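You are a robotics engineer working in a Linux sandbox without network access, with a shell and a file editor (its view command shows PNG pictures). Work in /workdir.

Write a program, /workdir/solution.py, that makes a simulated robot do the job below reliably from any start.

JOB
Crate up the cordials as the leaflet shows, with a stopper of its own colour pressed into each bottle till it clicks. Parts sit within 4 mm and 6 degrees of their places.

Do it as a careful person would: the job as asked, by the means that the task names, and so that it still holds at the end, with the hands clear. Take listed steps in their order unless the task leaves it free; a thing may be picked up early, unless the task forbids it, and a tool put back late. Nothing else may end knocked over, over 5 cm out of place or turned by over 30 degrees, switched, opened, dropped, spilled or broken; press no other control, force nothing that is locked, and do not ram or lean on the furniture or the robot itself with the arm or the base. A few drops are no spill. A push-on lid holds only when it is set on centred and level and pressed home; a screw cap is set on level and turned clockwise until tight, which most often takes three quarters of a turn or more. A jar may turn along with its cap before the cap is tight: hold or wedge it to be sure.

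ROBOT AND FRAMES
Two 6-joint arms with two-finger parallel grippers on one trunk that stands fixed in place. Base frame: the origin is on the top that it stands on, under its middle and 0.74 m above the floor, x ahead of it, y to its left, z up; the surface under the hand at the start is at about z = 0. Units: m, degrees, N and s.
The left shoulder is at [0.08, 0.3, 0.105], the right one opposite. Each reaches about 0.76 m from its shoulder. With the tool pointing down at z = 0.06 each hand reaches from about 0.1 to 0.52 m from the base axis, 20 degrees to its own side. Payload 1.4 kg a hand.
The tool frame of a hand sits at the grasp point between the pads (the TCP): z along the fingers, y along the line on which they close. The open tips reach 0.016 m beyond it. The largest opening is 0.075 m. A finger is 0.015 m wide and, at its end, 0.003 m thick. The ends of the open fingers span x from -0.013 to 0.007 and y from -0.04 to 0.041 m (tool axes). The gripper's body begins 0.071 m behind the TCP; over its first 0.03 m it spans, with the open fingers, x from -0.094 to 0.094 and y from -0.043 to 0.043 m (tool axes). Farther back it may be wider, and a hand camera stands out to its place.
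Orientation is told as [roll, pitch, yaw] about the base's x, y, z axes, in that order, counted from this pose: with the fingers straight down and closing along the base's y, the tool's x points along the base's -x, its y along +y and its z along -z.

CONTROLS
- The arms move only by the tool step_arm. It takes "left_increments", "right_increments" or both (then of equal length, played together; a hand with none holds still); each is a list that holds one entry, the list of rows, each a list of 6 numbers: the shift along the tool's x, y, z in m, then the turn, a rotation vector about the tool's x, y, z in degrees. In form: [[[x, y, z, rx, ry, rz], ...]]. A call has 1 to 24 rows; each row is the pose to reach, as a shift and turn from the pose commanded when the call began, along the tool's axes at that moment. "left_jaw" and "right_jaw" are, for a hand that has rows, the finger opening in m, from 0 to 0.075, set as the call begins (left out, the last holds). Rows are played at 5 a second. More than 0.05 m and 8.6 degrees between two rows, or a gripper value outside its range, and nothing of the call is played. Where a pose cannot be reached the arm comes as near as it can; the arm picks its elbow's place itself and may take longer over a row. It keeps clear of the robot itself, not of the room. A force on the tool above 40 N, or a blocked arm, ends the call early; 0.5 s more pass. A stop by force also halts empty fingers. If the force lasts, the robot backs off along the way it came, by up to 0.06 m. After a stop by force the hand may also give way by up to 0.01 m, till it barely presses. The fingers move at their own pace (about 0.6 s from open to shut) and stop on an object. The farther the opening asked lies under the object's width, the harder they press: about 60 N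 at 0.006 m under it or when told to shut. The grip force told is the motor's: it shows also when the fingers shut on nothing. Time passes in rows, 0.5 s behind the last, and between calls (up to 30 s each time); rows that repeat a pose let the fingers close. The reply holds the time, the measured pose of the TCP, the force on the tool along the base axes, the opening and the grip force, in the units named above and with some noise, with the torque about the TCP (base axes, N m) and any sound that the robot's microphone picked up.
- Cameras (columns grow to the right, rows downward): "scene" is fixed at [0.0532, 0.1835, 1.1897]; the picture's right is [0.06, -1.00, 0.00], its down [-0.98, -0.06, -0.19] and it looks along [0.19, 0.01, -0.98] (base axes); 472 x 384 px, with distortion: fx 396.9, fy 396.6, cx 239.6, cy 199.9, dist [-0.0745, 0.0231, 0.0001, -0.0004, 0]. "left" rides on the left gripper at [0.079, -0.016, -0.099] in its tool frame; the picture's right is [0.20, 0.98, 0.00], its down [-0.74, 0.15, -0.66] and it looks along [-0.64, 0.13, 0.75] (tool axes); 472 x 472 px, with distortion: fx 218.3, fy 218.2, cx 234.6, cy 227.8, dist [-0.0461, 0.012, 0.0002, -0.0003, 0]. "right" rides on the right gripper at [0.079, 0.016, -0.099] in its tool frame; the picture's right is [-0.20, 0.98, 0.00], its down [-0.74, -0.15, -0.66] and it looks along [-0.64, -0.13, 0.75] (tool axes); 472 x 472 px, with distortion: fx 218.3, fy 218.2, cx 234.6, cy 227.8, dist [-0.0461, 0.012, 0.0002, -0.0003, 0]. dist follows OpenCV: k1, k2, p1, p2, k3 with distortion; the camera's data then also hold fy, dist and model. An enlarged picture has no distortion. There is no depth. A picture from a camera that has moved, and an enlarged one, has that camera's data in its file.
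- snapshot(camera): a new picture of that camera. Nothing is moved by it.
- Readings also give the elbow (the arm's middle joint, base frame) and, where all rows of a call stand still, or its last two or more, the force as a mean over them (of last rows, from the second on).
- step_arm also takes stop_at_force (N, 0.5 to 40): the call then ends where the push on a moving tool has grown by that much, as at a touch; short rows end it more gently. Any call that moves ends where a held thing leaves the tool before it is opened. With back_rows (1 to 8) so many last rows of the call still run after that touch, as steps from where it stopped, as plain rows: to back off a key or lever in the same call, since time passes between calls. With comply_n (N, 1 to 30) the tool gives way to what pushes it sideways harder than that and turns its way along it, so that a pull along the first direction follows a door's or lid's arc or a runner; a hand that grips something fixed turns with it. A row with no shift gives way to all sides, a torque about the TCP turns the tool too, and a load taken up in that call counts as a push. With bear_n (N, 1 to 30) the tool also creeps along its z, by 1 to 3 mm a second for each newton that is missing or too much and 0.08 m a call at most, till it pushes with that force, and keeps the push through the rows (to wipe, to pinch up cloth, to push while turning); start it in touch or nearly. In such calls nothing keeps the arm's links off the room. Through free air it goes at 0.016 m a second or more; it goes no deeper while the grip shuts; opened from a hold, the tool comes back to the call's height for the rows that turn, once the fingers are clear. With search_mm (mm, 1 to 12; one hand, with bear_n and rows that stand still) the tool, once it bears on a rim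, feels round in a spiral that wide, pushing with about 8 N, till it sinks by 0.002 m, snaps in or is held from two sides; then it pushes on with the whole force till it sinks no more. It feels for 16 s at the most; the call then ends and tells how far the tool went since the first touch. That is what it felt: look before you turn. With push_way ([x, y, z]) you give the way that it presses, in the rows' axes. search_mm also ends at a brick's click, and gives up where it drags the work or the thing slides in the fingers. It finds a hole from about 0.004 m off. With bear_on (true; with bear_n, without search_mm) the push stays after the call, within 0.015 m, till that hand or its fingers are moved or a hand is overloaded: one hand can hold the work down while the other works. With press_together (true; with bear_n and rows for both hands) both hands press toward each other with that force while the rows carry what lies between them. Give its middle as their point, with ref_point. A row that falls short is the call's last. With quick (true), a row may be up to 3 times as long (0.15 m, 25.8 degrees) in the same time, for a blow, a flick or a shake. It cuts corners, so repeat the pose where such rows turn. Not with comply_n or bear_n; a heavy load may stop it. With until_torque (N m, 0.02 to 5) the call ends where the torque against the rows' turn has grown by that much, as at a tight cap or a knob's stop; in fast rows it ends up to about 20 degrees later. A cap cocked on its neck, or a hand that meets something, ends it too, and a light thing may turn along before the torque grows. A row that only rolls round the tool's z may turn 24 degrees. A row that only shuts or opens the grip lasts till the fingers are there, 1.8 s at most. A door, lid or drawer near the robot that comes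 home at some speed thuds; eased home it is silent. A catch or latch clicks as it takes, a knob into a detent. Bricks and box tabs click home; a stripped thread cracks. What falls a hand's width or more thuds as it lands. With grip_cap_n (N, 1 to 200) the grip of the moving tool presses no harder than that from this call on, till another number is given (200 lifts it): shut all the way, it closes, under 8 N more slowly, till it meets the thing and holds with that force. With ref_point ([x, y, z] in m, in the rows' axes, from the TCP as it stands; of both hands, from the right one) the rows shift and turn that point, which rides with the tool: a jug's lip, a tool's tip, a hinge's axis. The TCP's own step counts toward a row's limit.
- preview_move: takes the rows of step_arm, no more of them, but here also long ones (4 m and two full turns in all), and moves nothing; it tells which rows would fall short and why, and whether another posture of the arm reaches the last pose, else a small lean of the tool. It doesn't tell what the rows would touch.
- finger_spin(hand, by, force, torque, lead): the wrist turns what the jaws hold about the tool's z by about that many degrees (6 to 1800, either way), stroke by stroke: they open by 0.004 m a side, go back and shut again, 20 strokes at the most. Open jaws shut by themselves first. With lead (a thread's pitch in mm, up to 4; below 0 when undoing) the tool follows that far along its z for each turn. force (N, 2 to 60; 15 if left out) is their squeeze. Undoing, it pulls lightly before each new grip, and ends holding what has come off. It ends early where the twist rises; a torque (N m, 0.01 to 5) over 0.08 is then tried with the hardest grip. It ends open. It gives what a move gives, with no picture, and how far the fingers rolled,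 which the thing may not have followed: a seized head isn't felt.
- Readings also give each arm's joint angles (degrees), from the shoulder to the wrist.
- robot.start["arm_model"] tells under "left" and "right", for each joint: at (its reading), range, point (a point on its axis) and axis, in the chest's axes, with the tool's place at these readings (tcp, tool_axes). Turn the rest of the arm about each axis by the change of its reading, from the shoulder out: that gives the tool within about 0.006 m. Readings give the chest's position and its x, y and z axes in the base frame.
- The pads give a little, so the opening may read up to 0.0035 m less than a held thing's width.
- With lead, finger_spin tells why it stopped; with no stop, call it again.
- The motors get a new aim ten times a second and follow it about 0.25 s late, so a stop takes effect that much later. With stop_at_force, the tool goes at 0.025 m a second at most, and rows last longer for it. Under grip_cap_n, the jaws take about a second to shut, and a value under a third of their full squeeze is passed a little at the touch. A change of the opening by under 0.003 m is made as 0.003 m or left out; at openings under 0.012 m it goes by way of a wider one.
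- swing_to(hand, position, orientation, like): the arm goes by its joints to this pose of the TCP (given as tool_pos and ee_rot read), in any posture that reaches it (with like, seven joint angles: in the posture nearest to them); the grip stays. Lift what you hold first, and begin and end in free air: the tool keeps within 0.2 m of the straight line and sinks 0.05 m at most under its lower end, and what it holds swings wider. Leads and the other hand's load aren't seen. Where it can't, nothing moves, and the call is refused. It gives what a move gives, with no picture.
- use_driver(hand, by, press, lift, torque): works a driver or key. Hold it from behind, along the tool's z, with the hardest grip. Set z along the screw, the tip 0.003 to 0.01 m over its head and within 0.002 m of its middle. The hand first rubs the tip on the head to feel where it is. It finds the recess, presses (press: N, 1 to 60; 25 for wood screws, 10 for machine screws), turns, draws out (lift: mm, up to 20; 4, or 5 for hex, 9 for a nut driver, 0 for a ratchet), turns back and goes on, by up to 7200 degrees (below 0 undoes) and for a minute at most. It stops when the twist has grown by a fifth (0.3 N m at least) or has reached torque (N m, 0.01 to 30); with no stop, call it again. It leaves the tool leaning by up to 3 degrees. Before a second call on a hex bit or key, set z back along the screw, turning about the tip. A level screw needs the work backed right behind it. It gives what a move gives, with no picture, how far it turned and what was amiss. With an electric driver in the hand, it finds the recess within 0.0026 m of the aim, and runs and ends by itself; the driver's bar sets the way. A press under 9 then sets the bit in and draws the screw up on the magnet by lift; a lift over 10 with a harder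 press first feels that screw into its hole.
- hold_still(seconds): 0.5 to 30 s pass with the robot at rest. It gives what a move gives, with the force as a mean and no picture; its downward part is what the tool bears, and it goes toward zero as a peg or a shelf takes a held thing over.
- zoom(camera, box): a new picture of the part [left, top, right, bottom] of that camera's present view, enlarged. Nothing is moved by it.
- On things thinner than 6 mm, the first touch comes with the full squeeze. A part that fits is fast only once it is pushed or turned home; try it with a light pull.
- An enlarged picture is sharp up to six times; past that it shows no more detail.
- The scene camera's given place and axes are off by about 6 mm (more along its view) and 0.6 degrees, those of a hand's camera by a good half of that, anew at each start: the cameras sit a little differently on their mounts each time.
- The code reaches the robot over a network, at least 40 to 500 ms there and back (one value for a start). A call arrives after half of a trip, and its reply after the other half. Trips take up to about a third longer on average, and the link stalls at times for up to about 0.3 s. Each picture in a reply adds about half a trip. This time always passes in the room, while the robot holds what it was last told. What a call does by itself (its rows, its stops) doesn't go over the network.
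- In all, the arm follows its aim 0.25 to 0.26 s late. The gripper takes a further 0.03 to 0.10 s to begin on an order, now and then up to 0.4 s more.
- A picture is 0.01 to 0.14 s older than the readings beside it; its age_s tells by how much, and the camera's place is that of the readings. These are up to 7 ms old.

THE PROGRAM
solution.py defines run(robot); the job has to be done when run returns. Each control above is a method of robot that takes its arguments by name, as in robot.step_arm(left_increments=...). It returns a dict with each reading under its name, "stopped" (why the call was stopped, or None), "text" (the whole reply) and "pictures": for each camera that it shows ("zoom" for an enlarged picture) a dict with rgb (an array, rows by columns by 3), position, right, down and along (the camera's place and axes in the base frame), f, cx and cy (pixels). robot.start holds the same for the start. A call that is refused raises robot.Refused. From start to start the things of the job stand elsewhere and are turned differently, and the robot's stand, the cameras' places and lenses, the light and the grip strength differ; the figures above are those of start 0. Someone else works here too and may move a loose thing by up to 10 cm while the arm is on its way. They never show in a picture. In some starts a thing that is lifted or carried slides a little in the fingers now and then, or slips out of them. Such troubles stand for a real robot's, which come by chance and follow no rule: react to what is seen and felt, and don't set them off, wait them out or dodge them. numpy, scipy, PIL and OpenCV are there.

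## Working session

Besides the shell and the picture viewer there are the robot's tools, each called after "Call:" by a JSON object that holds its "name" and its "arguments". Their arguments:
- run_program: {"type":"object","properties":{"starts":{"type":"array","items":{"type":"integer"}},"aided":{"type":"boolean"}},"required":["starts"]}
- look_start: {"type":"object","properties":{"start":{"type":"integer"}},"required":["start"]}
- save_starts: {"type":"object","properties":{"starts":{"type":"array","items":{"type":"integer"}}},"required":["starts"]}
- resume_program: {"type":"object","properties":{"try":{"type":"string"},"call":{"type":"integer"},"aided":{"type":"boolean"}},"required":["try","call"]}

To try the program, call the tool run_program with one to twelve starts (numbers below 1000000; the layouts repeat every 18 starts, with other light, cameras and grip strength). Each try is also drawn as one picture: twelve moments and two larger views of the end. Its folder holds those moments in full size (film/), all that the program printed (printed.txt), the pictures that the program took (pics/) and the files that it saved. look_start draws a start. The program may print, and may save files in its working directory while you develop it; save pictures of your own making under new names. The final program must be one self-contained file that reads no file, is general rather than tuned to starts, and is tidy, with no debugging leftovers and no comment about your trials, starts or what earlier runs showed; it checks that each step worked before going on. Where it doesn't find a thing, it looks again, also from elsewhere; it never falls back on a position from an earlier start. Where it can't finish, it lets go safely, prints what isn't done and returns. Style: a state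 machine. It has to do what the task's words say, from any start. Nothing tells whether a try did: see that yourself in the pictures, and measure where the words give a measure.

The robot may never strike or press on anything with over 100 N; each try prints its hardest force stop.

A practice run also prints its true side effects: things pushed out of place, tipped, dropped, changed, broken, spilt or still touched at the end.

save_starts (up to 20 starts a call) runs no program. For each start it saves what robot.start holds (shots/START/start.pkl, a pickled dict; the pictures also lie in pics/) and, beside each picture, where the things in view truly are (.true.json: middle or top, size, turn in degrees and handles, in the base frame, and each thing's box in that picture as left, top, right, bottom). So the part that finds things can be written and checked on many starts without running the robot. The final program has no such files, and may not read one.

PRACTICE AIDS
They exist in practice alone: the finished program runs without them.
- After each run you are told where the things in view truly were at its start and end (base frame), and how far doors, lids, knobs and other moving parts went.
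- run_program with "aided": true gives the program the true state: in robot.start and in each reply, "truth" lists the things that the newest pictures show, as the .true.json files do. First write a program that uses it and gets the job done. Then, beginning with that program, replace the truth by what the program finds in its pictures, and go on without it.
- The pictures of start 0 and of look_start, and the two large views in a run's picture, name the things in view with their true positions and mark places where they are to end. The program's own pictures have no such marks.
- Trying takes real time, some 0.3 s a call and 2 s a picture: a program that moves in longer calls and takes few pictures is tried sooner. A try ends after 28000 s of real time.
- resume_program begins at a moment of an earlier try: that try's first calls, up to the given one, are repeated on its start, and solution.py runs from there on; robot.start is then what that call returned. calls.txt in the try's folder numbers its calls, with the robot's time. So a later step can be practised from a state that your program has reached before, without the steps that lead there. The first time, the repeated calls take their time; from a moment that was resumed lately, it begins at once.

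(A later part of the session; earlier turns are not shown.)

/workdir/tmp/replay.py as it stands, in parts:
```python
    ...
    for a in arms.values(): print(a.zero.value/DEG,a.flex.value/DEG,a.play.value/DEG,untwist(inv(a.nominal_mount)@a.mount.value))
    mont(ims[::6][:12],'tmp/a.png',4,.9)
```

Call:
{"name": "run_program", "arguments": {"starts": [96,97,98,99,100,101,102,103,104,105,106,107], "aided": true}}

```text
start 96: the program ran to its end; ended at 1741 s after 772 calls; force stops 0; side effects: none; picture: runs/029_start96/film.png
truly, at the start (base frame, m): cordial crate middle [0.403, 0.201, 0.037], turned -89.0 degrees; long divider middle [0.4, 0.508, 0.055], turned -91.0 degrees; short divider middle [0.3, 0.51, 0.055], turned -91.0 degrees; short divider middle [0.35, 0.509, 0.055], turned -91.0 degrees; plum cordial bottle middle [0.311, -0.142, 0.083], turned -58.0 degrees; apple cordial bottle middle [0.249, 0.0, 0.083], turned 150.0 degrees; rhubarb cordial bottle middle [0.336, 0.035, 0.083], turned -151.0 degrees; rhubarb cordial bottle middle [0.119, 0.121, 0.083], turned -158.0 degrees; apple cordial bottle middle [0.162, -0.056, 0.083], turned -118.0 degrees; plum cordial bottle middle [0.524, 0.151, 0.083], turned 148.0 degrees; purple stopper middle [0.166, 0.207, 0.015], turned 52.0 degrees; yellow stopper middle [0.609, 0.238, 0.015], turned 146.0 degrees; pink stopper middle [0.296, 0.109, 0.015], turned 154.0 degrees; pink stopper middle [0.471, 0.057, 0.015], turned 138.0 degrees; yellow stopper middle [0.192, 0.113, 0.015], turned -78.0 degrees; purple stopper middle [0.398, 0.375, 0.015], turned 164.0 degrees
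truly, at the end (base frame, m): cordial crate middle [0.403, 0.201, 0.037], turned -89.0 degrees; long divider middle [0.403, 0.2, 0.051], turned 91.0 degrees; short divider middle [0.402, 0.23, 0.051], turned 180.0 degrees; short divider middle [0.404, 0.171, 0.051], turned -179.0 degrees; plum cordial bottle middle [0.43, 0.258, 0.091], turned -38.0 degrees; apple cordial bottle middle [0.431, 0.201, 0.091], turned 160.0 degrees; rhubarb cordial bottle middle [0.372, 0.259, 0.091], turned -146.0 degrees; rhubarb cordial bottle middle [0.432, 0.141, 0.091], turned -104.0 degrees; apple cordial bottle middle [0.373, 0.2, 0.091], turned -91.0 degrees; plum cordial bottle middle [0.373, 0.141, 0.091], turned 131.0 degrees; purple stopper middle [0.43, 0.258, 0.174], turned -18.0 degrees; yellow stopper middle [0.373, 0.2, 0.174], turned 64.0 degrees; pink stopper middle [0.372, 0.259, 0.174], turned 134.0 degrees; pink stopper middle [0.432, 0.141, 0.174], turned 146.0 degrees; yellow stopper middle [0.431, 0.201, 0.174], turned -89.0 degrees; purple stopper middle [0.373, 0.141, 0.174], turned -147.0 degrees
Trouble: the left arm was stopped.
The crate is packed and all bottles are stoppered.
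pictures 281 time 1739.9 rss 276
calls 773 cpu 133

start 97: the program ran to its end; ended at 1489 s after 800 calls; force stops 0; side effects: none; picture: runs/029_start97/film.png
truly, at the start (base frame, m): cordial crate middle [0.404, 0.23, 0.037], turned -82.0 degrees; long divider middle [0.444, 0.498, 0.055], turned -72.0 degrees; short divider middle [0.349, 0.466, 0.055], turned -72.0 degrees; short divider middle [0.397, 0.482, 0.055], turned -72.0 degrees; plum cordial bottle middle [0.233, -0.008, 0.083], turned 68.0 degrees; apple cordial bottle middle [0.379, -0.222, 0.083], turned 143.0 degrees; rhubarb cordial bottle middle [0.238, -0.188, 0.083], turned 157.0 degrees; rhubarb cordial bottle middle [0.648, 0.084, 0.083], turned -101.0 degrees; apple cordial bottle middle [0.106, -0.063, 0.083], turned 142.0 degrees; plum cordial bottle middle [0.361, -0.024, 0.083], turned 83.0 degrees; purple stopper middle [0.179, 0.312, 0.015], turned -121.0 degrees; yellow stopper middle [0.345, 0.052, 0.015], turned -94.0 degrees; pink stopper middle [0.17, 0.077, 0.015], turned -168.0 degrees; pink stopper middle [0.294, 0.166, 0.013], turned -83.0 degrees; yellow stopper middle [0.556, 0.066, 0.015], turned 112.0 degrees; purple stopper middle [0.554, 0.136, 0.015], turned -116.0 degrees
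truly, at the end (base frame, m): cordial crate middle [0.404, 0.231, 0.037], turned -82.0 degrees; long divider middle [0.405, 0.23, 0.051], turned 98.0 degrees; short divider middle [0.401, 0.259, 0.051], turned -172.0 degrees; short divider middle [0.409, 0.201, 0.051], turned -172.0 degrees; plum cordial bottle middle [0.424, 0.293, 0.091], turned 89.0 degrees; apple cordial bottle middle [0.433, 0.234, 0.091], turned 165.0 degrees; rhubarb cordial bottle middle [0.443, 0.176, 0.091], turned -157.0 degrees; rhubarb cordial bottle middle [0.368, 0.284, 0.091], turned -117.0 degrees; apple cordial bottle middle [0.375, 0.227, 0.091], turned -173.0 degrees; plum cordial bottle middle [0.383, 0.167, 0.091], turned 112.0 degrees; purple stopper middle [0.424, 0.293, 0.174], turned -163.0 degrees; yellow stopper middle [0.433, 0.234, 0.174], turned -55.0 degrees; pink stopper middle [0.443, 0.176, 0.174], turned -129.0 degrees; pink stopper middle [0.368, 0.284, 0.174], turned -119.0 degrees; yellow stopper middle [0.375, 0.227, 0.174], turned 89.0 degrees; purple stopper middle [0.383, 0.167, 0.174], turned -146.0 degrees
The crate is packed and all bottles are stoppered.
pictures 305 time 1488.5 rss 277
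calls 801 cpu 139

start 98: the program ran to its end; ended at 239 s after 138 calls; force stops 1, the hardest at 42 N; side effects: none; picture: runs/029_start98/film.png
truly, at the start (base frame, m): cordial crate middle [0.417, -0.04, 0.037], turned -9.0 degrees; long divider middle [0.259, 0.196, 0.055], turned -29.0 degrees; short divider middle [0.211, 0.108, 0.055], turned -29.0 degrees; short divider middle [0.235, 0.152, 0.055], turned -29.0 degrees; plum cordial bottle middle [0.688, -0.363, 0.083], turned 151.0 degrees; apple cordial bottle middle [0.751, -0.147, 0.083], turned -147.0 degrees; rhubarb cordial bottle middle [0.329, -0.441, 0.083], turned 147.0 degrees; rhubarb cordial bottle middle [0.532, -0.182, 0.083], turned -38.0 degrees; apple cordial bottle middle [0.514, -0.324, 0.083], turned 99.0 degrees; plum cordial bottle middle [0.435, -0.473, 0.083], turned 157.0 degrees; purple stopper middle [0.461, -0.218, 0.015], turned 114.0 degrees; yellow stopper middle [0.202, -0.021, 0.015], turned -39.0 degrees; pink stopper middle [0.334, -0.304, 0.015], turned 130.0 degrees; pink stopper middle [0.586, 0.023, 0.015], turned 50.0 degrees; yellow stopper middle [0.114, -0.095, 0.015], turned -4.0 degrees; purple stopper middle [0.159, 0.025, 0.015], turned 16.0 degrees
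truly, at the end (base frame, m): cordial crate middle [0.417, -0.04, 0.037], turned -9.0 degrees; long divider middle [0.259, 0.196, 0.055], turned -29.0 degrees; short divider middle [0.211, 0.108, 0.055], turned -29.0 degrees; short divider middle [0.235, 0.152, 0.055], turned -29.0 degrees; plum cordial bottle middle [0.688, -0.363, 0.083], turned 151.0 degrees; apple cordial bottle middle [0.751, -0.147, 0.083], turned -147.0 degrees; rhubarb cordial bottle middle [0.329, -0.441, 0.083], turned 147.0 degrees; rhubarb cordial bottle middle [0.532, -0.182, 0.083], turned -38.0 degrees; apple cordial bottle middle [0.514, -0.324, 0.083], turned 99.0 degrees; plum cordial bottle middle [0.435, -0.473, 0.083], turned 157.0 degrees; purple stopper middle [0.461, -0.218, 0.015], turned 114.0 degrees; yellow stopper middle [0.202, -0.021, 0.015], turned -39.0 degrees; pink stopper middle [0.334, -0.304, 0.015], turned 130.0 degrees; pink stopper middle [0.586, 0.023, 0.015], turned 50.0 degrees; yellow stopper middle [0.114, -0.095, 0.015], turned -4.0 degrees; purple stopper middle [0.159, 0.025, 0.015], turned 16.0 degrees
Trouble: the left arm was stopped.
Trouble: list index out of range.
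Trouble: list index out of range.
Trouble: list index out of range.
Trouble: list index out of range.
Trouble: list index out of range.
Trouble: list index out of range.
Trouble: list index out of range.
Trouble: list index out of range.
Not done: everything.
pictures 88 time 239.2 rss 290
calls 139 cpu 29

start 99: the program ran to its end; ended at 1519 s after 769 calls; force stops 0; side effects: none; picture: runs/029_start99/film.png
truly, at the start (base frame, m): cordial crate middle [0.363, 0.199, 0.037], turned -85.0 degrees; long divider middle [0.464, 0.507, 0.055], turned -70.0 degrees; short divider middle [0.37, 0.473, 0.055], turned -70.0 degrees; short divider middle [0.417, 0.49, 0.055], turned -70.0 degrees; plum cordial bottle middle [0.105, 0.14, 0.083], turned 50.0 degrees; apple cordial bottle middle [0.375, -0.252, 0.083], turned -163.0 degrees; rhubarb cordial bottle middle [0.11, -0.015, 0.083], turned 41.0 degrees; rhubarb cordial bottle middle [0.321, 0.032, 0.083], turned 1.0 degrees; apple cordial bottle middle [0.327, -0.147, 0.083], turned -38.0 degrees; plum cordial bottle middle [0.416, -0.095, 0.083], turned 72.0 degrees; purple stopper middle [0.494, 0.061, 0.015], turned 87.0 degrees; pink stopper middle [0.466, 0.341, 0.015], turned 109.0 degrees; pink stopper middle [0.264, 0.407, 0.015], turned -166.0 degrees; yellow stopper middle [0.479, 0.152, 0.015], turned -57.0 degrees; purple stopper middle [0.525, 0.258, 0.015], turned -130.0 degrees; stopper block middle [0.245, 0.2, 0.009], turned -90.0 degrees
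truly, at the end (base frame, m): cordial crate middle [0.363, 0.199, 0.037], turned -85.0 degrees; long divider middle [0.363, 0.199, 0.051], turned 95.0 degrees; short divider middle [0.366, 0.169, 0.051], turned -175.0 degrees; short divider middle [0.361, 0.228, 0.051], turned -175.0 degrees; plum cordial bottle middle [0.339, 0.139, 0.091], turned 94.0 degrees; apple cordial bottle middle [0.335, 0.196, 0.091], turned -141.0 degrees; rhubarb cordial bottle middle [0.33, 0.255, 0.091], turned 85.0 degrees; rhubarb cordial bottle middle [0.399, 0.142, 0.091], turned 24.0 degrees; apple cordial bottle middle [0.393, 0.2, 0.091], turned -31.0 degrees; plum cordial bottle middle [0.387, 0.26, 0.091], turned 86.0 degrees; purple stopper middle [0.387, 0.26, 0.174], turned 93.0 degrees; yellow stopper middle [0.393, 0.2, 0.174], turned -26.0 degrees; pink stopper middle [0.399, 0.142, 0.174], turned 153.0 degrees; pink stopper middle [0.33, 0.255, 0.174], turned 148.0 degrees; yellow stopper middle [0.335, 0.196, 0.174], turned -116.0 degrees; purple stopper middle [0.339, 0.139, 0.174], turned -106.0 degrees
The crate is packed and all bottles are stoppered.
pictures 312 time 1518.1 rss 275
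calls 770 cpu 171

start 100: the program ran to its end; ended at 2018 s after 1002 calls; force stops 0; side effects: none; picture: runs/029_start100/film.png
truly, at the start (base frame, m): cordial crate middle [0.365, 0.013, 0.037], turned -77.0 degrees; long divider middle [0.47, 0.29, 0.055], turned -70.0 degrees; short divider middle [0.376, 0.257, 0.055], turned -70.0 degrees; short divider middle [0.423, 0.274, 0.055], turned -70.0 degrees; plum cordial bottle middle [0.394, -0.242, 0.083], turned -8.0 degrees; apple cordial bottle middle [0.195, -0.207, 0.083], turned 33.0 degrees; rhubarb cordial bottle middle [0.58, -0.191, 0.083], turned 44.0 degrees; rhubarb cordial bottle middle [0.548, -0.28, 0.083], turned 84.0 degrees; apple cordial bottle middle [0.555, -0.103, 0.083], turned -150.0 degrees; plum cordial bottle middle [0.326, -0.374, 0.083], turned -40.0 degrees; purple stopper middle [0.241, -0.392, 0.015], turned 38.0 degrees; yellow stopper middle [0.21, 0.294, 0.015], turned -162.0 degrees; pink stopper middle [0.356, -0.127, 0.015], turned -91.0 degrees; pink stopper middle [0.158, 0.018, 0.015], turned -15.0 degrees; yellow stopper middle [0.285, -0.216, 0.015], turned 22.0 degrees; purple stopper middle [0.2, 0.22, 0.015], turned 21.0 degrees
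truly, at the end (base frame, m): cordial crate middle [0.365, 0.013, 0.037], turned -77.0 degrees; long divider middle [0.365, 0.012, 0.051], turned -78.0 degrees; short divider middle [0.359, 0.041, 0.051], turned 8.0 degrees; short divider middle [0.372, -0.017, 0.051], turned 14.0 degrees; plum cordial bottle middle [0.381, 0.072, 0.091], turned 13.0 degrees; apple cordial bottle middle [0.395, 0.018, 0.091], turned 58.0 degrees; rhubarb cordial bottle middle [0.325, 0.065, 0.091], turned 110.0 degrees; rhubarb cordial bottle middle [0.406, -0.037, 0.091], turned 104.0 degrees; apple cordial bottle middle [0.337, 0.004, 0.091], turned -136.0 degrees; plum cordial bottle middle [0.35, -0.051, 0.091], turned 17.0 degrees; purple stopper middle [0.35, -0.051, 0.174], turned 134.0 degrees; yellow stopper middle [0.395, 0.018, 0.174], turned 173.0 degrees; pink stopper middle [0.406, -0.037, 0.174], turned -139.0 degrees; pink stopper middle [0.325, 0.065, 0.174], turned 19.0 degrees; yellow stopper middle [0.337, 0.004, 0.174], turned 67.0 degrees; purple stopper middle [0.381, 0.072, 0.174], turned 5.0 degrees
Trouble: the long divider does not go into its place.
Trouble: the long divider is not seen in the fingers.
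Trouble: the long divider is not seen in the fingers.
Trouble: the long divider does not go into its place.
Trouble: the long divider is far off its target.
Trouble: the left arm has not arrived.
The crate is packed and all bottles are stoppered.
pictures 317 time 2017.1 rss 293
calls 1003 cpu 168

start 101: the program ran to its end; ended at 5344 s after 2001 calls; force stops 0; side effects: none; picture: runs/029_start101/film.png
truly, at the start (base frame, m): cordial crate middle [0.398, 0.111, 0.037], turned -163.0 degrees; long divider middle [0.427, 0.33, 0.055], turned -104.0 degrees; short divider middle [0.33, 0.354, 0.055], turned -104.0 degrees; short divider middle [0.379, 0.342, 0.055], turned -104.0 degrees; plum cordial bottle middle [0.315, -0.198, 0.083], turned -136.0 degrees; apple cordial bottle middle [0.567, -0.269, 0.083], turned -46.0 degrees; rhubarb cordial bottle middle [0.4, -0.295, 0.083], turned 163.0 degrees; rhubarb cordial bottle middle [0.161, -0.066, 0.083], turned -50.0 degrees; apple cordial bottle middle [0.335, -0.1, 0.083], turned 65.0 degrees; plum cordial bottle middle [0.537, -0.077, 0.083], turned -50.0 degrees; purple stopper middle [0.31, -0.283, 0.015], turned -179.0 degrees; yellow stopper middle [0.165, 0.169, 0.015], turned -39.0 degrees; pink stopper middle [0.458, -0.039, 0.015], turned -67.0 degrees; pink stopper middle [0.139, 0.11, 0.015], turned 27.0 degrees; yellow stopper middle [0.236, -0.186, 0.015], turned 81.0 degrees; purple stopper middle [0.498, 0.332, 0.015], turned -93.0 degrees
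truly, at the end (base frame, m): cordial crate middle [0.398, 0.111, 0.037], turned -163.0 degrees; long divider middle [0.427, 0.33, 0.055], turned -104.0 degrees; short divider middle [0.33, 0.354, 0.055], turned -104.0 degrees; short divider middle [0.379, 0.342, 0.055], turned -104.0 degrees; plum cordial bottle middle [0.315, -0.198, 0.083], turned -136.0 degrees; apple cordial bottle middle [0.567, -0.269, 0.083], turned -46.0 degrees; rhubarb cordial bottle middle [0.4, -0.295, 0.083], turned 163.0 degrees; rhubarb cordial bottle middle [0.161, -0.066, 0.083], turned -50.0 degrees; apple cordial bottle middle [0.335, -0.101, 0.083], turned 65.0 degrees; plum cordial bottle middle [0.537, -0.077, 0.083], turned -50.0 degrees; yellow stopper middle [0.165, 0.169, 0.015], turned -39.0 degrees; pink stopper middle [0.458, -0.039, 0.015], turned -67.0 degrees; pink stopper middle [0.139, 0.11, 0.015], turned 27.0 degrees; yellow stopper middle [0.236, -0.186, 0.015], turned 81.0 degrees; purple stopper middle [0.498, 0.332, 0.015], turned -93.0 degrees; divider rack middle [0.379, 0.342, 0.013], turned -104.0 degrees
Trouble: the long divider is not where it was.
Trouble: the long divider is not where it was.
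Trouble: the long divider is not where it was.
Trouble: the crate is not where it was.
Trouble: the fingers did not close on the crate.
Trouble: not found: plum bottle.
Trouble: not found: plum bottle.
Trouble: the crate is not where it was.
Trouble: the crate is not where it was.
Not done: long divider, short divider, short divider, rhubarb bottle, apple bottle, plum bottle, plum bottle, apple bottle, rhubarb bottle, rhubarb stopper, apple stopper, plum stopper, plum stopper, apple stopper, rhubarb stopper.
pictures 982 time 5343.3 rss 365
calls 2002 cpu 485

start 102: the program ran to its end; ended at 977 s after 513 calls; force stops 0; side effects: none; picture: runs/029_start102/film.png
truly, at the start (base frame, m): cordial crate middle [0.377, -0.225, 0.037], turned -87.0 degrees; long divider middle [0.354, 0.048, 0.055], turned -125.0 degrees; short divider middle [0.272, 0.105, 0.055], turned -125.0 degrees; short divider middle [0.313, 0.076, 0.055], turned -125.0 degrees; plum cordial bottle middle [0.144, -0.551, 0.083], turned 117.0 degrees; apple cordial bottle middle [0.478, -0.523, 0.083], turned -128.0 degrees; rhubarb cordial bottle middle [0.369, -0.527, 0.083], turned 140.0 degrees; rhubarb cordial bottle middle [0.522, -0.408, 0.083], turned 143.0 degrees; apple cordial bottle middle [0.322, -0.405, 0.083], turned -10.0 degrees; plum cordial bottle middle [0.531, -0.231, 0.083], turned 128.0 degrees; purple stopper middle [0.251, -0.441, 0.015], turned 114.0 degrees; yellow stopper middle [0.503, -0.317, 0.015], turned 138.0 degrees; pink stopper middle [0.188, -0.157, 0.015], turned 124.0 degrees; pink stopper middle [0.375, -0.628, 0.015], turned -93.0 degrees; yellow stopper middle [0.148, -0.47, 0.015], turned 63.0 degrees; purple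 stopper middle [0.285, -0.178, 0.013], turned 30.0 degrees
truly, at the end (base frame, m): cordial crate middle [0.378, -0.25, 0.037], turned -99.0 degrees; long divider middle [0.358, 0.05, 0.055], turned -127.0 degrees; short divider middle [0.274, 0.142, 0.021], turned -126.0 degrees; short divider middle [0.317, 0.079, 0.055], turned -126.0 degrees; plum cordial bottle middle [0.144, -0.551, 0.083], turned 117.0 degrees; apple cordial bottle middle [0.478, -0.523, 0.083], turned -128.0 degrees; rhubarb cordial bottle middle [0.369, -0.527, 0.083], turned 140.0 degrees; rhubarb cordial bottle middle [0.522, -0.408, 0.083], turned 143.0 degrees; apple cordial bottle middle [0.322, -0.405, 0.083], turned -10.0 degrees; plum cordial bottle middle [0.531, -0.231, 0.083], turned 128.0 degrees; purple stopper middle [0.251, -0.441, 0.015], turned 114.0 degrees; yellow stopper middle [0.503, -0.317, 0.015], turned 138.0 degrees; pink stopper middle [0.188, -0.157, 0.015], turned 124.0 degrees; pink stopper middle [0.375, -0.628, 0.015], turned -93.0 degrees; yellow stopper middle [0.148, -0.47, 0.015], turned 63.0 degrees; purple stopper middle [0.285, -0.178, 0.013], turned 30.0 degrees
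Trouble: the crate is not between the fingers.
Trouble: the long divider is not seen in the fingers.
Trouble: the long divider is not seen in the fingers.
Trouble: the long divider is not seen in the fingers.
Trouble: the long divider does not go into its place.
Trouble: the long divider does not go into its place.
Trouble: the long divider does not go into its place.
Trouble: the long divider does not go into its place.
Trouble: the long divider does not go into its place.
Not done: long divider, short divider, short divider, plum bottle, apple bottle, rhubarb bottle, rhubarb bottle, apple bottle, plum bottle, plum stopper, apple stopper, rhubarb stopper, rhubarb stopper, apple stopper, plum stopper.
pictures 132 time 976.5 rss 265
calls 514 cpu 129

start 103: the program ran to its end; ended at 2384 s after 999 calls; force stops 0; side effects: none; picture: runs/029_start103/film.png
truly, at the start (base frame, m): cordial crate middle [0.397, -0.134, 0.037], turned -146.0 degrees; long divider middle [0.47, 0.193, 0.055], turned -75.0 degrees; short divider middle [0.374, 0.166, 0.055], turned -75.0 degrees; short divider middle [0.422, 0.18, 0.055], turned -75.0 degrees; plum cordial bottle middle [0.213, -0.38, 0.083], turned -65.0 degrees; apple cordial bottle middle [0.328, -0.516, 0.083], turned 115.0 degrees; rhubarb cordial bottle middle [0.465, -0.421, 0.083], turned -74.0 degrees; rhubarb cordial bottle middle [0.125, -0.168, 0.083], turned -145.0 degrees; apple cordial bottle middle [0.378, -0.311, 0.083], turned 172.0 degrees; plum cordial bottle middle [0.608, -0.272, 0.083], turned -121.0 degrees; purple stopper middle [0.315, 0.018, 0.015], turned 169.0 degrees; pink stopper middle [0.194, -0.151, 0.015], turned -12.0 degrees; divider rack middle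 [0.422, 0.18, 0.013], turned -75.0 degrees; leaflet middle [0.646, 0.217, 0.133], turned -90.0 degrees; stopper block middle [0.245, -0.1, 0.009], turned -90.0 degrees
truly, at the end (base frame, m): cordial crate middle [0.397, -0.099, 0.037], turned -169.0 degrees; long divider middle [0.471, 0.191, 0.055], turned -75.0 degrees; short divider middle [0.374, 0.166, 0.055], turned -75.0 degrees; short divider middle [0.422, 0.18, 0.055], turned -75.0 degrees; plum cordial bottle middle [0.213, -0.38, 0.083], turned -65.0 degrees; apple cordial bottle middle [0.328, -0.516, 0.083], turned 115.0 degrees; rhubarb cordial bottle middle [0.465, -0.421, 0.083], turned -74.0 degrees; rhubarb cordial bottle middle [0.125, -0.168, 0.083], turned -145.0 degrees; apple cordial bottle middle [0.377, -0.311, 0.083], turned 172.0 degrees; plum cordial bottle middle [0.608, -0.272, 0.083], turned -121.0 degrees; purple stopper middle [0.315, 0.018, 0.015], turned 169.0 degrees; yellow stopper middle [0.2, 0.007, 0.015], turned 91.0 degrees; pink stopper middle [0.194, -0.151, 0.015], turned -12.0 degrees; pink stopper middle [0.269, 0.12, 0.015], turned -132.0 degrees; purple stopper middle [0.411, 0.022, 0.015], turned -61.0 degrees; divider rack middle [0.422, 0.18, 0.013], turned -75.0 degrees
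Trouble: the long divider is not between the fingers.
Trouble: the long divider is not where it was.
Trouble: the long divider is not where it was.
Trouble: the right arm was stopped.
Trouble: the long divider is not where it was.
Trouble: the long divider is not where it was.
Trouble: the long divider is not where it was.
Trouble: the long divider is not where it was.
Trouble: the long divider is not where it was.
Not done: long divider, short divider, short divider, plum bottle, apple bottle, rhubarb bottle, rhubarb bottle, apple bottle, plum bottle, plum stopper, apple stopper, rhubarb stopper, rhubarb stopper, apple stopper, plum stopper.
pictures 700 time 2384.1 rss 427
calls 1000 cpu 799

start 104: the program ran to its end; ended at 1954 s after 1084 calls; force stops 0; side effects: none; picture: runs/029_start104/film.png
truly, at the start (base frame, m): cordial crate middle [0.405, 0.014, 0.037], turned -92.0 degrees; long divider middle [0.44, 0.246, 0.055], turned -89.0 degrees; short divider middle [0.34, 0.245, 0.055], turned -89.0 degrees; short divider middle [0.387, 0.246, 0.055], turned -89.0 degrees; plum cordial bottle middle [0.177, -0.204, 0.083], turned -68.0 degrees; apple cordial bottle middle [0.375, -0.356, 0.083], turned 107.0 degrees; rhubarb cordial bottle middle [0.338, -0.185, 0.083], turned -89.0 degrees; rhubarb cordial bottle middle [0.24, -0.395, 0.083], turned 51.0 degrees; apple cordial bottle middle [0.142, -0.092, 0.083], turned -77.0 degrees; plum cordial bottle middle [0.552, -0.075, 0.083], turned 117.0 degrees; purple stopper middle [0.155, 0.086, 0.015], turned -143.0 degrees; yellow stopper middle [0.547, 0.023, 0.015], turned 52.0 degrees; pink stopper middle [0.23, 0.248, 0.015], turned -120.0 degrees; pink stopper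 middle [0.549, -0.168, 0.015], turned 145.0 degrees; yellow stopper middle [0.294, 0.067, 0.015], turned 106.0 degrees; purple stopper middle [0.277, 0.152, 0.013], turned 87.0 degrees
truly, at the end (base frame, m): cordial crate middle [0.405, 0.014, 0.037], turned -92.0 degrees; long divider middle [0.406, 0.013, 0.051], turned -92.0 degrees; short divider middle [0.406, 0.042, 0.051], turned -1.0 degrees; short divider middle [0.404, -0.016, 0.051], turned -3.0 degrees; plum cordial bottle middle [0.438, 0.069, 0.091], turned -27.0 degrees; apple cordial bottle middle [0.375, 0.014, 0.091], turned 175.0 degrees; rhubarb cordial bottle middle [0.378, 0.07, 0.091], turned -77.0 degrees; rhubarb cordial bottle middle [0.432, -0.047, 0.091], turned 107.0 degrees; apple cordial bottle middle [0.434, 0.011, 0.091], turned -49.0 degrees; plum cordial bottle middle [0.375, -0.042, 0.091], turned 138.0 degrees; purple stopper middle [0.438, 0.069, 0.174], turned -145.0 degrees; yellow stopper middle [0.375, 0.014, 0.174], turned 86.0 degrees; pink stopper middle [0.378, 0.07, 0.174], turned -89.0 degrees; pink stopper middle [0.432, -0.047, 0.174], turned 161.0 degrees; yellow stopper middle [0.434, 0.011, 0.174], turned 64.0 degrees; purple stopper middle [0.375, -0.042, 0.174], turned 116.0 degrees
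Trouble: the rhubarb stopper is not where it was.
Trouble: the rhubarb stopper is not where it was.
Trouble: the rhubarb stopper is not seen in the fingers.
Trouble: the rhubarb stopper is not seen in the fingers.
Trouble: the rhubarb stopper is not seen in the fingers.
The crate is packed and all bottles are stoppered.
pictures 423 time 1953.3 rss 347
calls 1085 cpu 199

start 105: the program ran to its end; ended at 1415 s after 745 calls; force stops 0; side effects: none; picture: runs/029_start105/film.png
truly, at the start (base frame, m): cordial crate middle [0.359, -0.06, 0.037], turned -82.0 degrees; long divider middle [0.373, 0.167, 0.055], turned -93.0 degrees; short divider middle [0.273, 0.173, 0.055], turned -93.0 degrees; short divider middle [0.323, 0.17, 0.055], turned -93.0 degrees; plum cordial bottle middle [0.171, -0.433, 0.083], turned 121.0 degrees; apple cordial bottle middle [0.513, -0.332, 0.083], turned -147.0 degrees; rhubarb cordial bottle middle [0.463, -0.231, 0.083], turned 102.0 degrees; rhubarb cordial bottle middle [0.292, -0.49, 0.083], turned 29.0 degrees; apple cordial bottle middle [0.354, -0.293, 0.083], turned -166.0 degrees; plum cordial bottle middle [0.518, -0.147, 0.083], turned 113.0 degrees; purple stopper middle [0.535, -0.243, 0.015], turned 35.0 degrees; yellow stopper middle [0.439, 0.126, 0.015], turned 170.0 degrees; pink stopper middle [0.102, 0.054, 0.015], turned 142.0 degrees; pink stopper middle [0.245, -0.074, 0.015], turned 80.0 degrees; yellow stopper middle [0.262, -0.301, 0.015], turned 19.0 degrees; purple stopper middle [0.445, 0.076, 0.015], turned -92.0 degrees
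truly, at the end (base frame, m): cordial crate middle [0.358, -0.095, 0.037], turned -81.0 degrees; long divider middle [0.358, -0.095, 0.051], turned -81.0 degrees; short divider middle [0.354, -0.067, 0.051], turned -171.0 degrees; short divider middle [0.363, -0.124, 0.051], turned -171.0 degrees; plum cordial bottle middle [0.379, -0.032, 0.091], turned -150.0 degrees; apple cordial bottle middle [0.331, -0.099, 0.091], turned -94.0 degrees; rhubarb cordial bottle middle [0.319, -0.043, 0.091], turned 127.0 degrees; rhubarb cordial bottle middle [0.397, -0.148, 0.091], turned 121.0 degrees; apple cordial bottle middle [0.389, -0.092, 0.091], turned -107.0 degrees; plum cordial bottle middle [0.339, -0.157, 0.091], turned 132.0 degrees; purple stopper middle [0.379, -0.032, 0.174], turned 65.0 degrees; yellow stopper middle [0.331, -0.099, 0.174], turned 160.0 degrees; pink stopper middle [0.319, -0.043, 0.174], turned 82.0 degrees; pink stopper middle [0.397, -0.148, 0.174], turned 112.0 degrees; yellow stopper middle [0.389, -0.092, 0.174], turned 79.0 degrees; purple stopper middle [0.339, -0.157, 0.174], turned -83.0 degrees
The crate is packed and all bottles are stoppered.
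pictures 285 time 1415.2 rss 289
calls 746 cpu 176

start 106: the program ran to its end; ended at 1343 s after 784 calls; force stops 0; side effects: none; picture: runs/029_start106/film.png
truly, at the start (base frame, m): cordial crate middle [0.348, -0.156, 0.037], turned -91.0 degrees; long divider middle [0.49, 0.081, 0.055], turned -89.0 degrees; short divider middle [0.39, 0.08, 0.055], turned -89.0 degrees; short divider middle [0.44, 0.081, 0.055], turned -89.0 degrees; plum cordial bottle middle [0.2, -0.527, 0.083], turned -155.0 degrees; apple cordial bottle middle [0.283, -0.632, 0.083], turned 47.0 degrees; rhubarb cordial bottle middle [0.552, -0.377, 0.083], turned 152.0 degrees; rhubarb cordial bottle middle [0.288, -0.463, 0.083], turned -87.0 degrees; apple cordial bottle middle [0.163, -0.183, 0.083], turned -141.0 degrees; plum cordial bottle middle [0.441, -0.548, 0.083], turned -114.0 degrees; purple stopper middle [0.375, -0.348, 0.015], turned 79.0 degrees; yellow stopper middle [0.33, 0.121, 0.015], turned 51.0 degrees; pink stopper middle [0.315, -0.338, 0.015], turned 25.0 degrees; pink stopper middle [0.379, -0.438, 0.015], turned -29.0 degrees; yellow stopper middle [0.346, -0.544, 0.015], turned -57.0 degrees; purple stopper middle [0.481, -0.225, 0.015], turned -57.0 degrees
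truly, at the end (base frame, m): cordial crate middle [0.349, -0.135, 0.037], turned -92.0 degrees; long divider middle [0.349, -0.135, 0.051], turned -92.0 degrees; short divider middle [0.348, -0.164, 0.051], turned 178.0 degrees; short divider middle [0.35, -0.106, 0.051], turned -2.0 degrees; plum cordial bottle middle [0.38, -0.075, 0.091], turned -64.0 degrees; apple cordial bottle middle [0.322, -0.133, 0.091], turned 143.0 degrees; rhubarb cordial bottle middle [0.32, -0.075, 0.091], turned -149.0 degrees; rhubarb cordial bottle middle [0.376, -0.194, 0.091], turned 3.0 degrees; apple cordial bottle middle [0.377, -0.136, 0.091], turned -118.0 degrees; plum cordial bottle middle [0.318, -0.194, 0.091], turned -41.0 degrees; purple stopper middle [0.38, -0.075, 0.174], turned 127.0 degrees; yellow stopper middle [0.322, -0.133, 0.174], turned 41.0 degrees; pink stopper middle [0.32, -0.075, 0.174], turned 72.0 degrees; pink stopper middle [0.376, -0.194, 0.174], turned 21.0 degrees; yellow stopper middle [0.377, -0.136, 0.174], turned 15.0 degrees; purple stopper middle [0.318, -0.194, 0.174], turned -107.0 degrees
The crate is packed and all bottles are stoppered.
pictures 297 time 1342.5 rss 267
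calls 785 cpu 128

start 107: the program ran to its end; ended at 2040 s after 976 calls; force stops 0; side effects: none; picture: runs/029_start107/film.png
truly, at the start (base frame, m): cordial crate middle [0.567, -0.205, 0.037], turned -59.0 degrees; long divider middle [0.351, 0.169, 0.055], turned -121.0 degrees; short divider middle [0.266, 0.221, 0.055], turned -121.0 degrees; short divider middle [0.308, 0.195, 0.055], turned -121.0 degrees; plum cordial bottle middle [0.178, -0.484, 0.083], turned 178.0 degrees; apple cordial bottle middle [0.439, -0.427, 0.083], turned -68.0 degrees; rhubarb cordial bottle middle [0.202, -0.411, 0.083], turned -9.0 degrees; rhubarb cordial bottle middle [0.319, -0.097, 0.083], turned 49.0 degrees; apple cordial bottle middle [0.34, -0.452, 0.083], turned 116.0 degrees; plum cordial bottle middle [0.165, -0.22, 0.083], turned 111.0 degrees; purple stopper middle [0.38, -0.261, 0.015], turned 145.0 degrees; yellow stopper middle [0.157, -0.043, 0.015], turned 24.0 degrees; pink stopper middle [0.405, -0.074, 0.015], turned 74.0 degrees; pink stopper middle [0.351, -0.353, 0.015], turned -63.0 degrees; yellow stopper middle [0.202, 0.026, 0.013], turned -72.0 degrees; purple stopper middle [0.407, -0.158, 0.015], turned 171.0 degrees
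truly, at the end (base frame, m): cordial crate middle [0.53, -0.208, 0.037], turned -35.0 degrees; long divider middle [0.53, -0.208, 0.051], turned 145.0 degrees; short divider middle [0.555, -0.225, 0.051], turned -125.0 degrees; short divider middle [0.507, -0.191, 0.051], turned -125.0 degrees; plum cordial bottle middle [0.562, -0.266, 0.091], turned -152.0 degrees; apple cordial bottle middle [0.515, -0.232, 0.091], turned -39.0 degrees; rhubarb cordial bottle middle [0.466, -0.198, 0.091], turned 55.0 degrees; rhubarb cordial bottle middle [0.597, -0.217, 0.091], turned 20.0 degrees; apple cordial bottle middle [0.548, -0.184, 0.091], turned 166.0 degrees; plum cordial bottle middle [0.498, -0.151, 0.091], turned 102.0 degrees; purple stopper middle [0.498, -0.151, 0.174], turned 137.0 degrees; yellow stopper middle [0.548, -0.184, 0.174], turned -23.0 degrees; pink stopper middle [0.597, -0.217, 0.174], turned 26.0 degrees; pink stopper middle [0.466, -0.198, 0.174], turned -35.0 degrees; yellow stopper middle [0.515, -0.232, 0.174], turned 113.0 degrees; purple stopper middle [0.562, -0.266, 0.174], turned -143.0 degrees
Trouble: the plum bottle does not sit right.
Trouble: the rhubarb stopper is not where it was.
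The crate is packed and all bottles are stoppered.
pictures 354 time 2038.6 rss 305
calls 977 cpu 200
```

```bash
cd /workdir; ./lg 029_start98 0 140 | grep -v "glide" | cut -c1-170 | head -100
```

```text
 0 PREPARE
 4 SEARCH
 15 fit scene 
 15 FOUND crate scene [420.4 -37.4 37. ] err[ 3.4 2.6 -0. ] tilt 0.0/0
 15 FOUND rack scene [240.3 154.6 13. ] 
 15 FOUND block scene [ 318.3 -176.7 9. ] 
 15 FOUND apple bottle scene [ 752.8 -142.8 82.5] err[ 1.8 4.2 -0.5] tilt 0.0/0
 15 FOUND rhubarb bottle scene [ 539.5 -178.4 82.5] err[ 7.5 3.6 -0.5] tilt 0.0/0
 15 FOUND apple bottle scene [ 515.8 -316.4 82.5] err[ 1.8 7.6 -0.5] tilt 0.0/0
 15 FOUND plum bottle scene [ 691.9 -361.9 82.5] err[ 3.9 1.1 -0.5] tilt 0.0/0
 15 FOUND plum stopper scene [163. 29.5 14.5] err[ 4. 4.5 -0.5] tilt 0.0/0
 15 FOUND apple stopper scene [205. -15.6 14.5] err[ 3. 5.4 -0.5] tilt 0.0/0
 15 FOUND plum stopper scene [ 462.6 -212.5 14.5] err[ 1.6 5.5 -0.5] tilt 0.0/0
 15 FOUND rhubarb stopper scene [ 339.4 -300.5 14.5] err[ 5.4 3.5 -0.5] tilt 0.0/0
 15 FOUND rhubarb stopper scene [595.5 26.6 14.5] err[ 9.5 3.6 -0.5] tilt 0.0/0
 15 FOUND apple stopper scene [123.7 -90. 14.5] err[ 9.7 5. -0.5] tilt 0.0/0
 16 STOPPED stopped in row 12 (left hand): the force on the tool passed its limit at 42 N (the readings are from after the stop); the commanded pose is now the me
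 17 TROUBLE the left arm was stopped
 17 RECOVER
 17 SEARCH
 27 fit scene 0.88 0.74 0.94 0.78 0.86 0.63 0.54 0.52 0.66 0.71 0.66 0.62 0.65 0.76 0.77
 29 fit left 0.91 0.56 0.95 0.65 0.60 0.56 0.49 0.59 0.57 0.57 0.68 0.42 0.80 0.64
 29 FOUND plum bottle left [ 445.2 -468.7 82.5] err[10.2 4.3 -0.5] tilt 0.0/0
 29 FOUND rhubarb bottle left [ 334.6 -433.8 82.5] err[ 5.6 7.2 -0.5] tilt 0.0/0
 32 fit left 0.88 0.58 0.88 0.83 0.82 0.50 0.55 0.48 0.54 0.52 0.53 0.56 0.66 0.64 0.61 0.77
 35 fit left 0.89 0.63 0.82 0.77 0.69 0.52 0.55 0.56 0.51 0.52 0.55 0.56 0.49 0.81 0.66
 37 fit left 0.88 0.72 0.53 0.52 0.52 0.50 0.53 0.54 0.72 0.81 0.71
 39 fit left 0.89 0.65 0.63 0.49 0.58 0.55 0.61 0.59 0.70 0.65
 41 fit left 0.86 0.64 0.69 0.75 0.85 0.50 0.44 0.54 0.54 0.56 0.53 0.71 0.58 0.14 0.69 0.81
 41 NEG apple stopper left seen 0.37 match -0.47 n12 s0.14 err[ 8.6 5.1 -0.5] tilt 0.0/0
 43 fit left 0.79 0.62 0.49
 43 fit scene 0.72 0.66 0.48 0.65
 45 fit left 0.90 0.72 0.47 0.48 0.47 0.39 0.66 0.59 0.56 0.67 0.68
 47 fit right 0.92 0.47 0.61 0.82 0.73 0.57 0.53 0.29 0.61 0.54 0.71 0.23 0.52
 50 fit right 0.90 0.66 0.69 0.57 0.66 0.52 0.52 0.35 0.62 0.54 0.62
 53 fit right 0.92 0.54 0.44 0.63 0.40 0.29 0.67 0.56 0.61 0.64 0.65
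 55 fit right 0.68 0.31 0.44 0.46 0.32 0.59 0.70
 57 fit right 0.90 0.44 0.65 0.56 0.59 0.52 0.35 0.54 0.49 0.58 0.57
 61 fit right 0.86 0.67 0.78 0.77 0.61 0.39 0.53 0.20 0.25
 64 fit right 0.90 0.68 0.50 0.31 0.42 0.57 0.57 0.59 0.65
 64 CHOOSE
 64 THING leaflet MISSING 
 64 THING crate [418.6 -38.8 36.9] err[ 1.6 1.2 -0.1] tilt 0.1/0 
 64 THING rack [235.3 153.7 13. ] 
 64 THING block [ 315.3 -179.2 8.9] unproven
 64 THING long divider [260.2 197.9 54.9] err[ 1.2 1.9 -0.1] tilt 0.2/0 
 64 THING short divider [236.4 153.7 54.9] err[ 1.4 1.7 -0.1] tilt 0.3/0 
 64 THING short divider [212. 109.9 54.9] err[ 1. 1.9 -0.1] tilt 0.2/0 
 64 THING plum bottle [ 437. -473.8 82.5] err[ 2. -0.8 -0.5] tilt 0.0/0 
 64 THING plum bottle [ 691. -364.8 82.5] err[ 3. -1.8 -0.5] tilt 0.0/0 
 64 THING apple bottle [ 515.5 -324.7 82.5] err[ 1.5 -0.7 -0.5] tilt 0.0/0 
 64 THING apple bottle [ 755.1 -147.6 82.5] err[ 4.1 -0.6 -0.5] tilt 0.0/0 
 64 THING rhubarb bottle [ 329.3 -441.4 82.5] err[ 0.3 -0.4 -0.5] tilt 0.0/0 
 64 THING rhubarb bottle [ 534.2 -181.7 82.5] err[ 2.2 0.3 -0.5] tilt 0.1/0 
 64 THING plum stopper [ 463. -217.9 14.5] err[ 2. 0.1 -0.5] tilt 0.0/0 
 64 THING plum stopper [160.3 27.2 14.5] err[ 1.3 2.2 -0.5] tilt 0.0/0 
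 64 THING apple stopper [115.6 -94. 14.5] err[ 1.6 1. -0.5] tilt 0.0/0 
 64 THING apple stopper [204. -19.4 14.5] err[ 2. 1.6 -0.5] tilt 0.0/0 
 64 THING rhubarb stopper [589. 23.8 14.6] err[ 3. 0.8 -0.4] tilt 0.0/0 
 64 THING rhubarb stopper [ 335.6 -304. 14.6] err[ 1.6 0. -0.4] tilt 0.0/0 
 64 zero [-0.8 0.8 -1.4 -1.8 1.7 0.7] mount [ 0.3 -3.2 3.9 0. 0.4 0.4] sd [0.8 0.5 1. ]
 64 zero [ 0.2 0.5 -0.4 0.3 -1.9 -0.5] mount [-0.9 2.8 -1.4 -0.1 0.2 0.2] sd [0.8 0.7 1.2]
 64 RECOVER
 64 SEARCH
 74 fit scene 0.87 0.74 0.85 0.76 0.87 0.62 0.51 0.50 0.58 0.66 0.69 0.65 0.47 0.43 0.79 0.73
 74 CHOOSE
 74 THING leaflet MISSING 
 74 THING crate [418.9 -39.7 36.9] err[ 1.9 0.3 -0.1] tilt 0.1/0 
 74 THING rack [235.7 152.9 13. ] 
 74 THING block [ 315.5 -180. 8.9] unproven
 74 THING long divider [260.7 197.1 54.9] err[ 1.7 1.1 -0.1] tilt 0.2/0 
 74 THING short divider [236.9 152.9 54.9] err[ 1.9 0.9 -0.1] tilt 0.2/0 
 74 THING short divider [212.4 109.2 54.9] err[ 1.4 1.2 -0.1] tilt 0.2/0 
 74 THING plum bottle [ 437. -474.7 82.5] err[ 2. -1.7 -0.5] tilt 0.0/0 
 74 THING plum bottle [ 691.1 -365.9 82.5] err[ 3.1 -2.9 -0.5] tilt 0.0/0 
 74 THING apple bottle [ 515.5 -325.7 82.5] err[ 1.5 -1.7 -0.5] tilt 0.0/0 
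 74 THING apple bottle [ 755.3 -148.7 82.5] err[ 4.3 -1.7 -0.5] tilt 0.0/0 
 74 THING rhubarb bottle [ 329.3 -442.2 82.5] err[ 0.3 -1.2 -0.5] tilt 0.0/0 
 74 THING rhubarb bottle [ 534.4 -182.7 82.5] err[ 2.4 -0.7 -0.5] tilt 0.1/0 
 74 THING plum stopper [ 463.1 -218.8 14.5] err[ 2.1 -0.8 -0.5] tilt 0.0/0 
 74 THING plum stopper [160.7 26.5 14.5] err[ 1.7 1.5 -0.5] tilt 0.0/0 
 74 THING apple stopper [115.9 -94.7 14.5] err[ 1.9 0.3 -0.5] tilt 0.0/0 
 74 THING apple stopper [204.4 -20.1 14.5] err[ 2.4 0.9 -0.5] tilt 0.0/0 
 74 THING rhubarb stopper [589.3 22.8 14.6] err[ 3.3 -0.2 -0.4] tilt 0.0/0 
 74 THING rhubarb stopper [ 335.7 -304.7 14.6] err[ 1.7 -0.7 -0.4] tilt 0.0/0 
 74 zero [-0.8 0.8 -1.4 -1.8 1.7 0.7] mount [ 0.3 -3.2 3.8 0. 0.4 0.4] sd [0.8 0.5 1. ]
 74 zero [ 0.1 0.5 -0.4 0.3 -1.9 -0.5] mount [-0.9 2.8 -1.4 -0.1 0.2 0.2] sd [0.8 0.7 1.2]
 74 RECOVER
 74 SEARCH
 85 fit scene 0.87 0.74 0.63 0.51 0.52 0.58 0.66 0.71 0.65 0.52 0.42 0.77 0.76
 85 CHOOSE
 85 THING leaflet MISSING 
 85 THING crate [419. -40.4 36.9] err[ 2. -0.4 -0.1] tilt 0.1/0 
 85 THING rack [236. 152.3 13. ] 
 85 THING block [ 315.5 -180.7 8.9] unproven
 85 THING long divider [261. 196.5 54.9] err[ 2. 0.5 -0.1] tilt 0.2/0 
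 85 THING short divider [237.1 152.3 54.9] err[ 2.1 0.3 -0.1] tilt 0.2/0 
 85 THING short divider [212.6 108.6 54.8] err[ 1.6 0.6 -0.2] tilt 0.2/0 
 85 THING plum bottle [ 436.9 -475.4 82.5] err[ 1.9 -2.4 -0.5] tilt 0.0/0 
 85 THING plum bottle [ 691. -366.7 82.5] err[ 3. -3.7 -0.5] tilt 0.0/0 
```

```bash
cd /workdir; cat > tmp/m1.py <<'E'
import sys,cv2,numpy as np,glob
ims=[]
for s in sys.argv[1:]:
    f=sorted(glob.glob(f'runs/{s}/pics/*scene.png'))[0]
    im=cv2.imread(f); cv2.putText(im,s,(5,15),0,0.5,(0,255,0),1); ims.append(im)
while len(ims)%3: ims.append(np.zeros_like(ims[0]))
h=max(i.shape[0] for i in ims); w=max(i.shape[1] for i in ims)
ims=[cv2.copyMakeBorder(i,0,h-i.shape[0],0,w-i.shape[1],0) for i in ims]
cv2.imwrite('tmp/a.png',np.vstack([np.hstack(ims[i:i+3]) for i in range(0,len(ims),3)]))
E
ls runs/029_start98 runs/029_start98/pics | head -30; ./py tmp/m1.py 029_start98 029_start100 029_start101 029_start102 029_start103 029_start104
```

```text
runs/029_start98:
calls.txt
ck
film
film.png
log.txt
marks.pkl
pics
printed.txt
rec.pkl
solution.py
verd.pkl

runs/029_start98/pics:
000_left.json
000_left.png
000_right.json
000_right.png
000_scene.json
000_scene.png
011_zoom.json
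011_zoom.png
012_zoom.json
012_zoom.png
013_zoom.json
013_zoom.png
014_zoom.json
014_zoom.png
016_zoom.json
016_zoom.png
```

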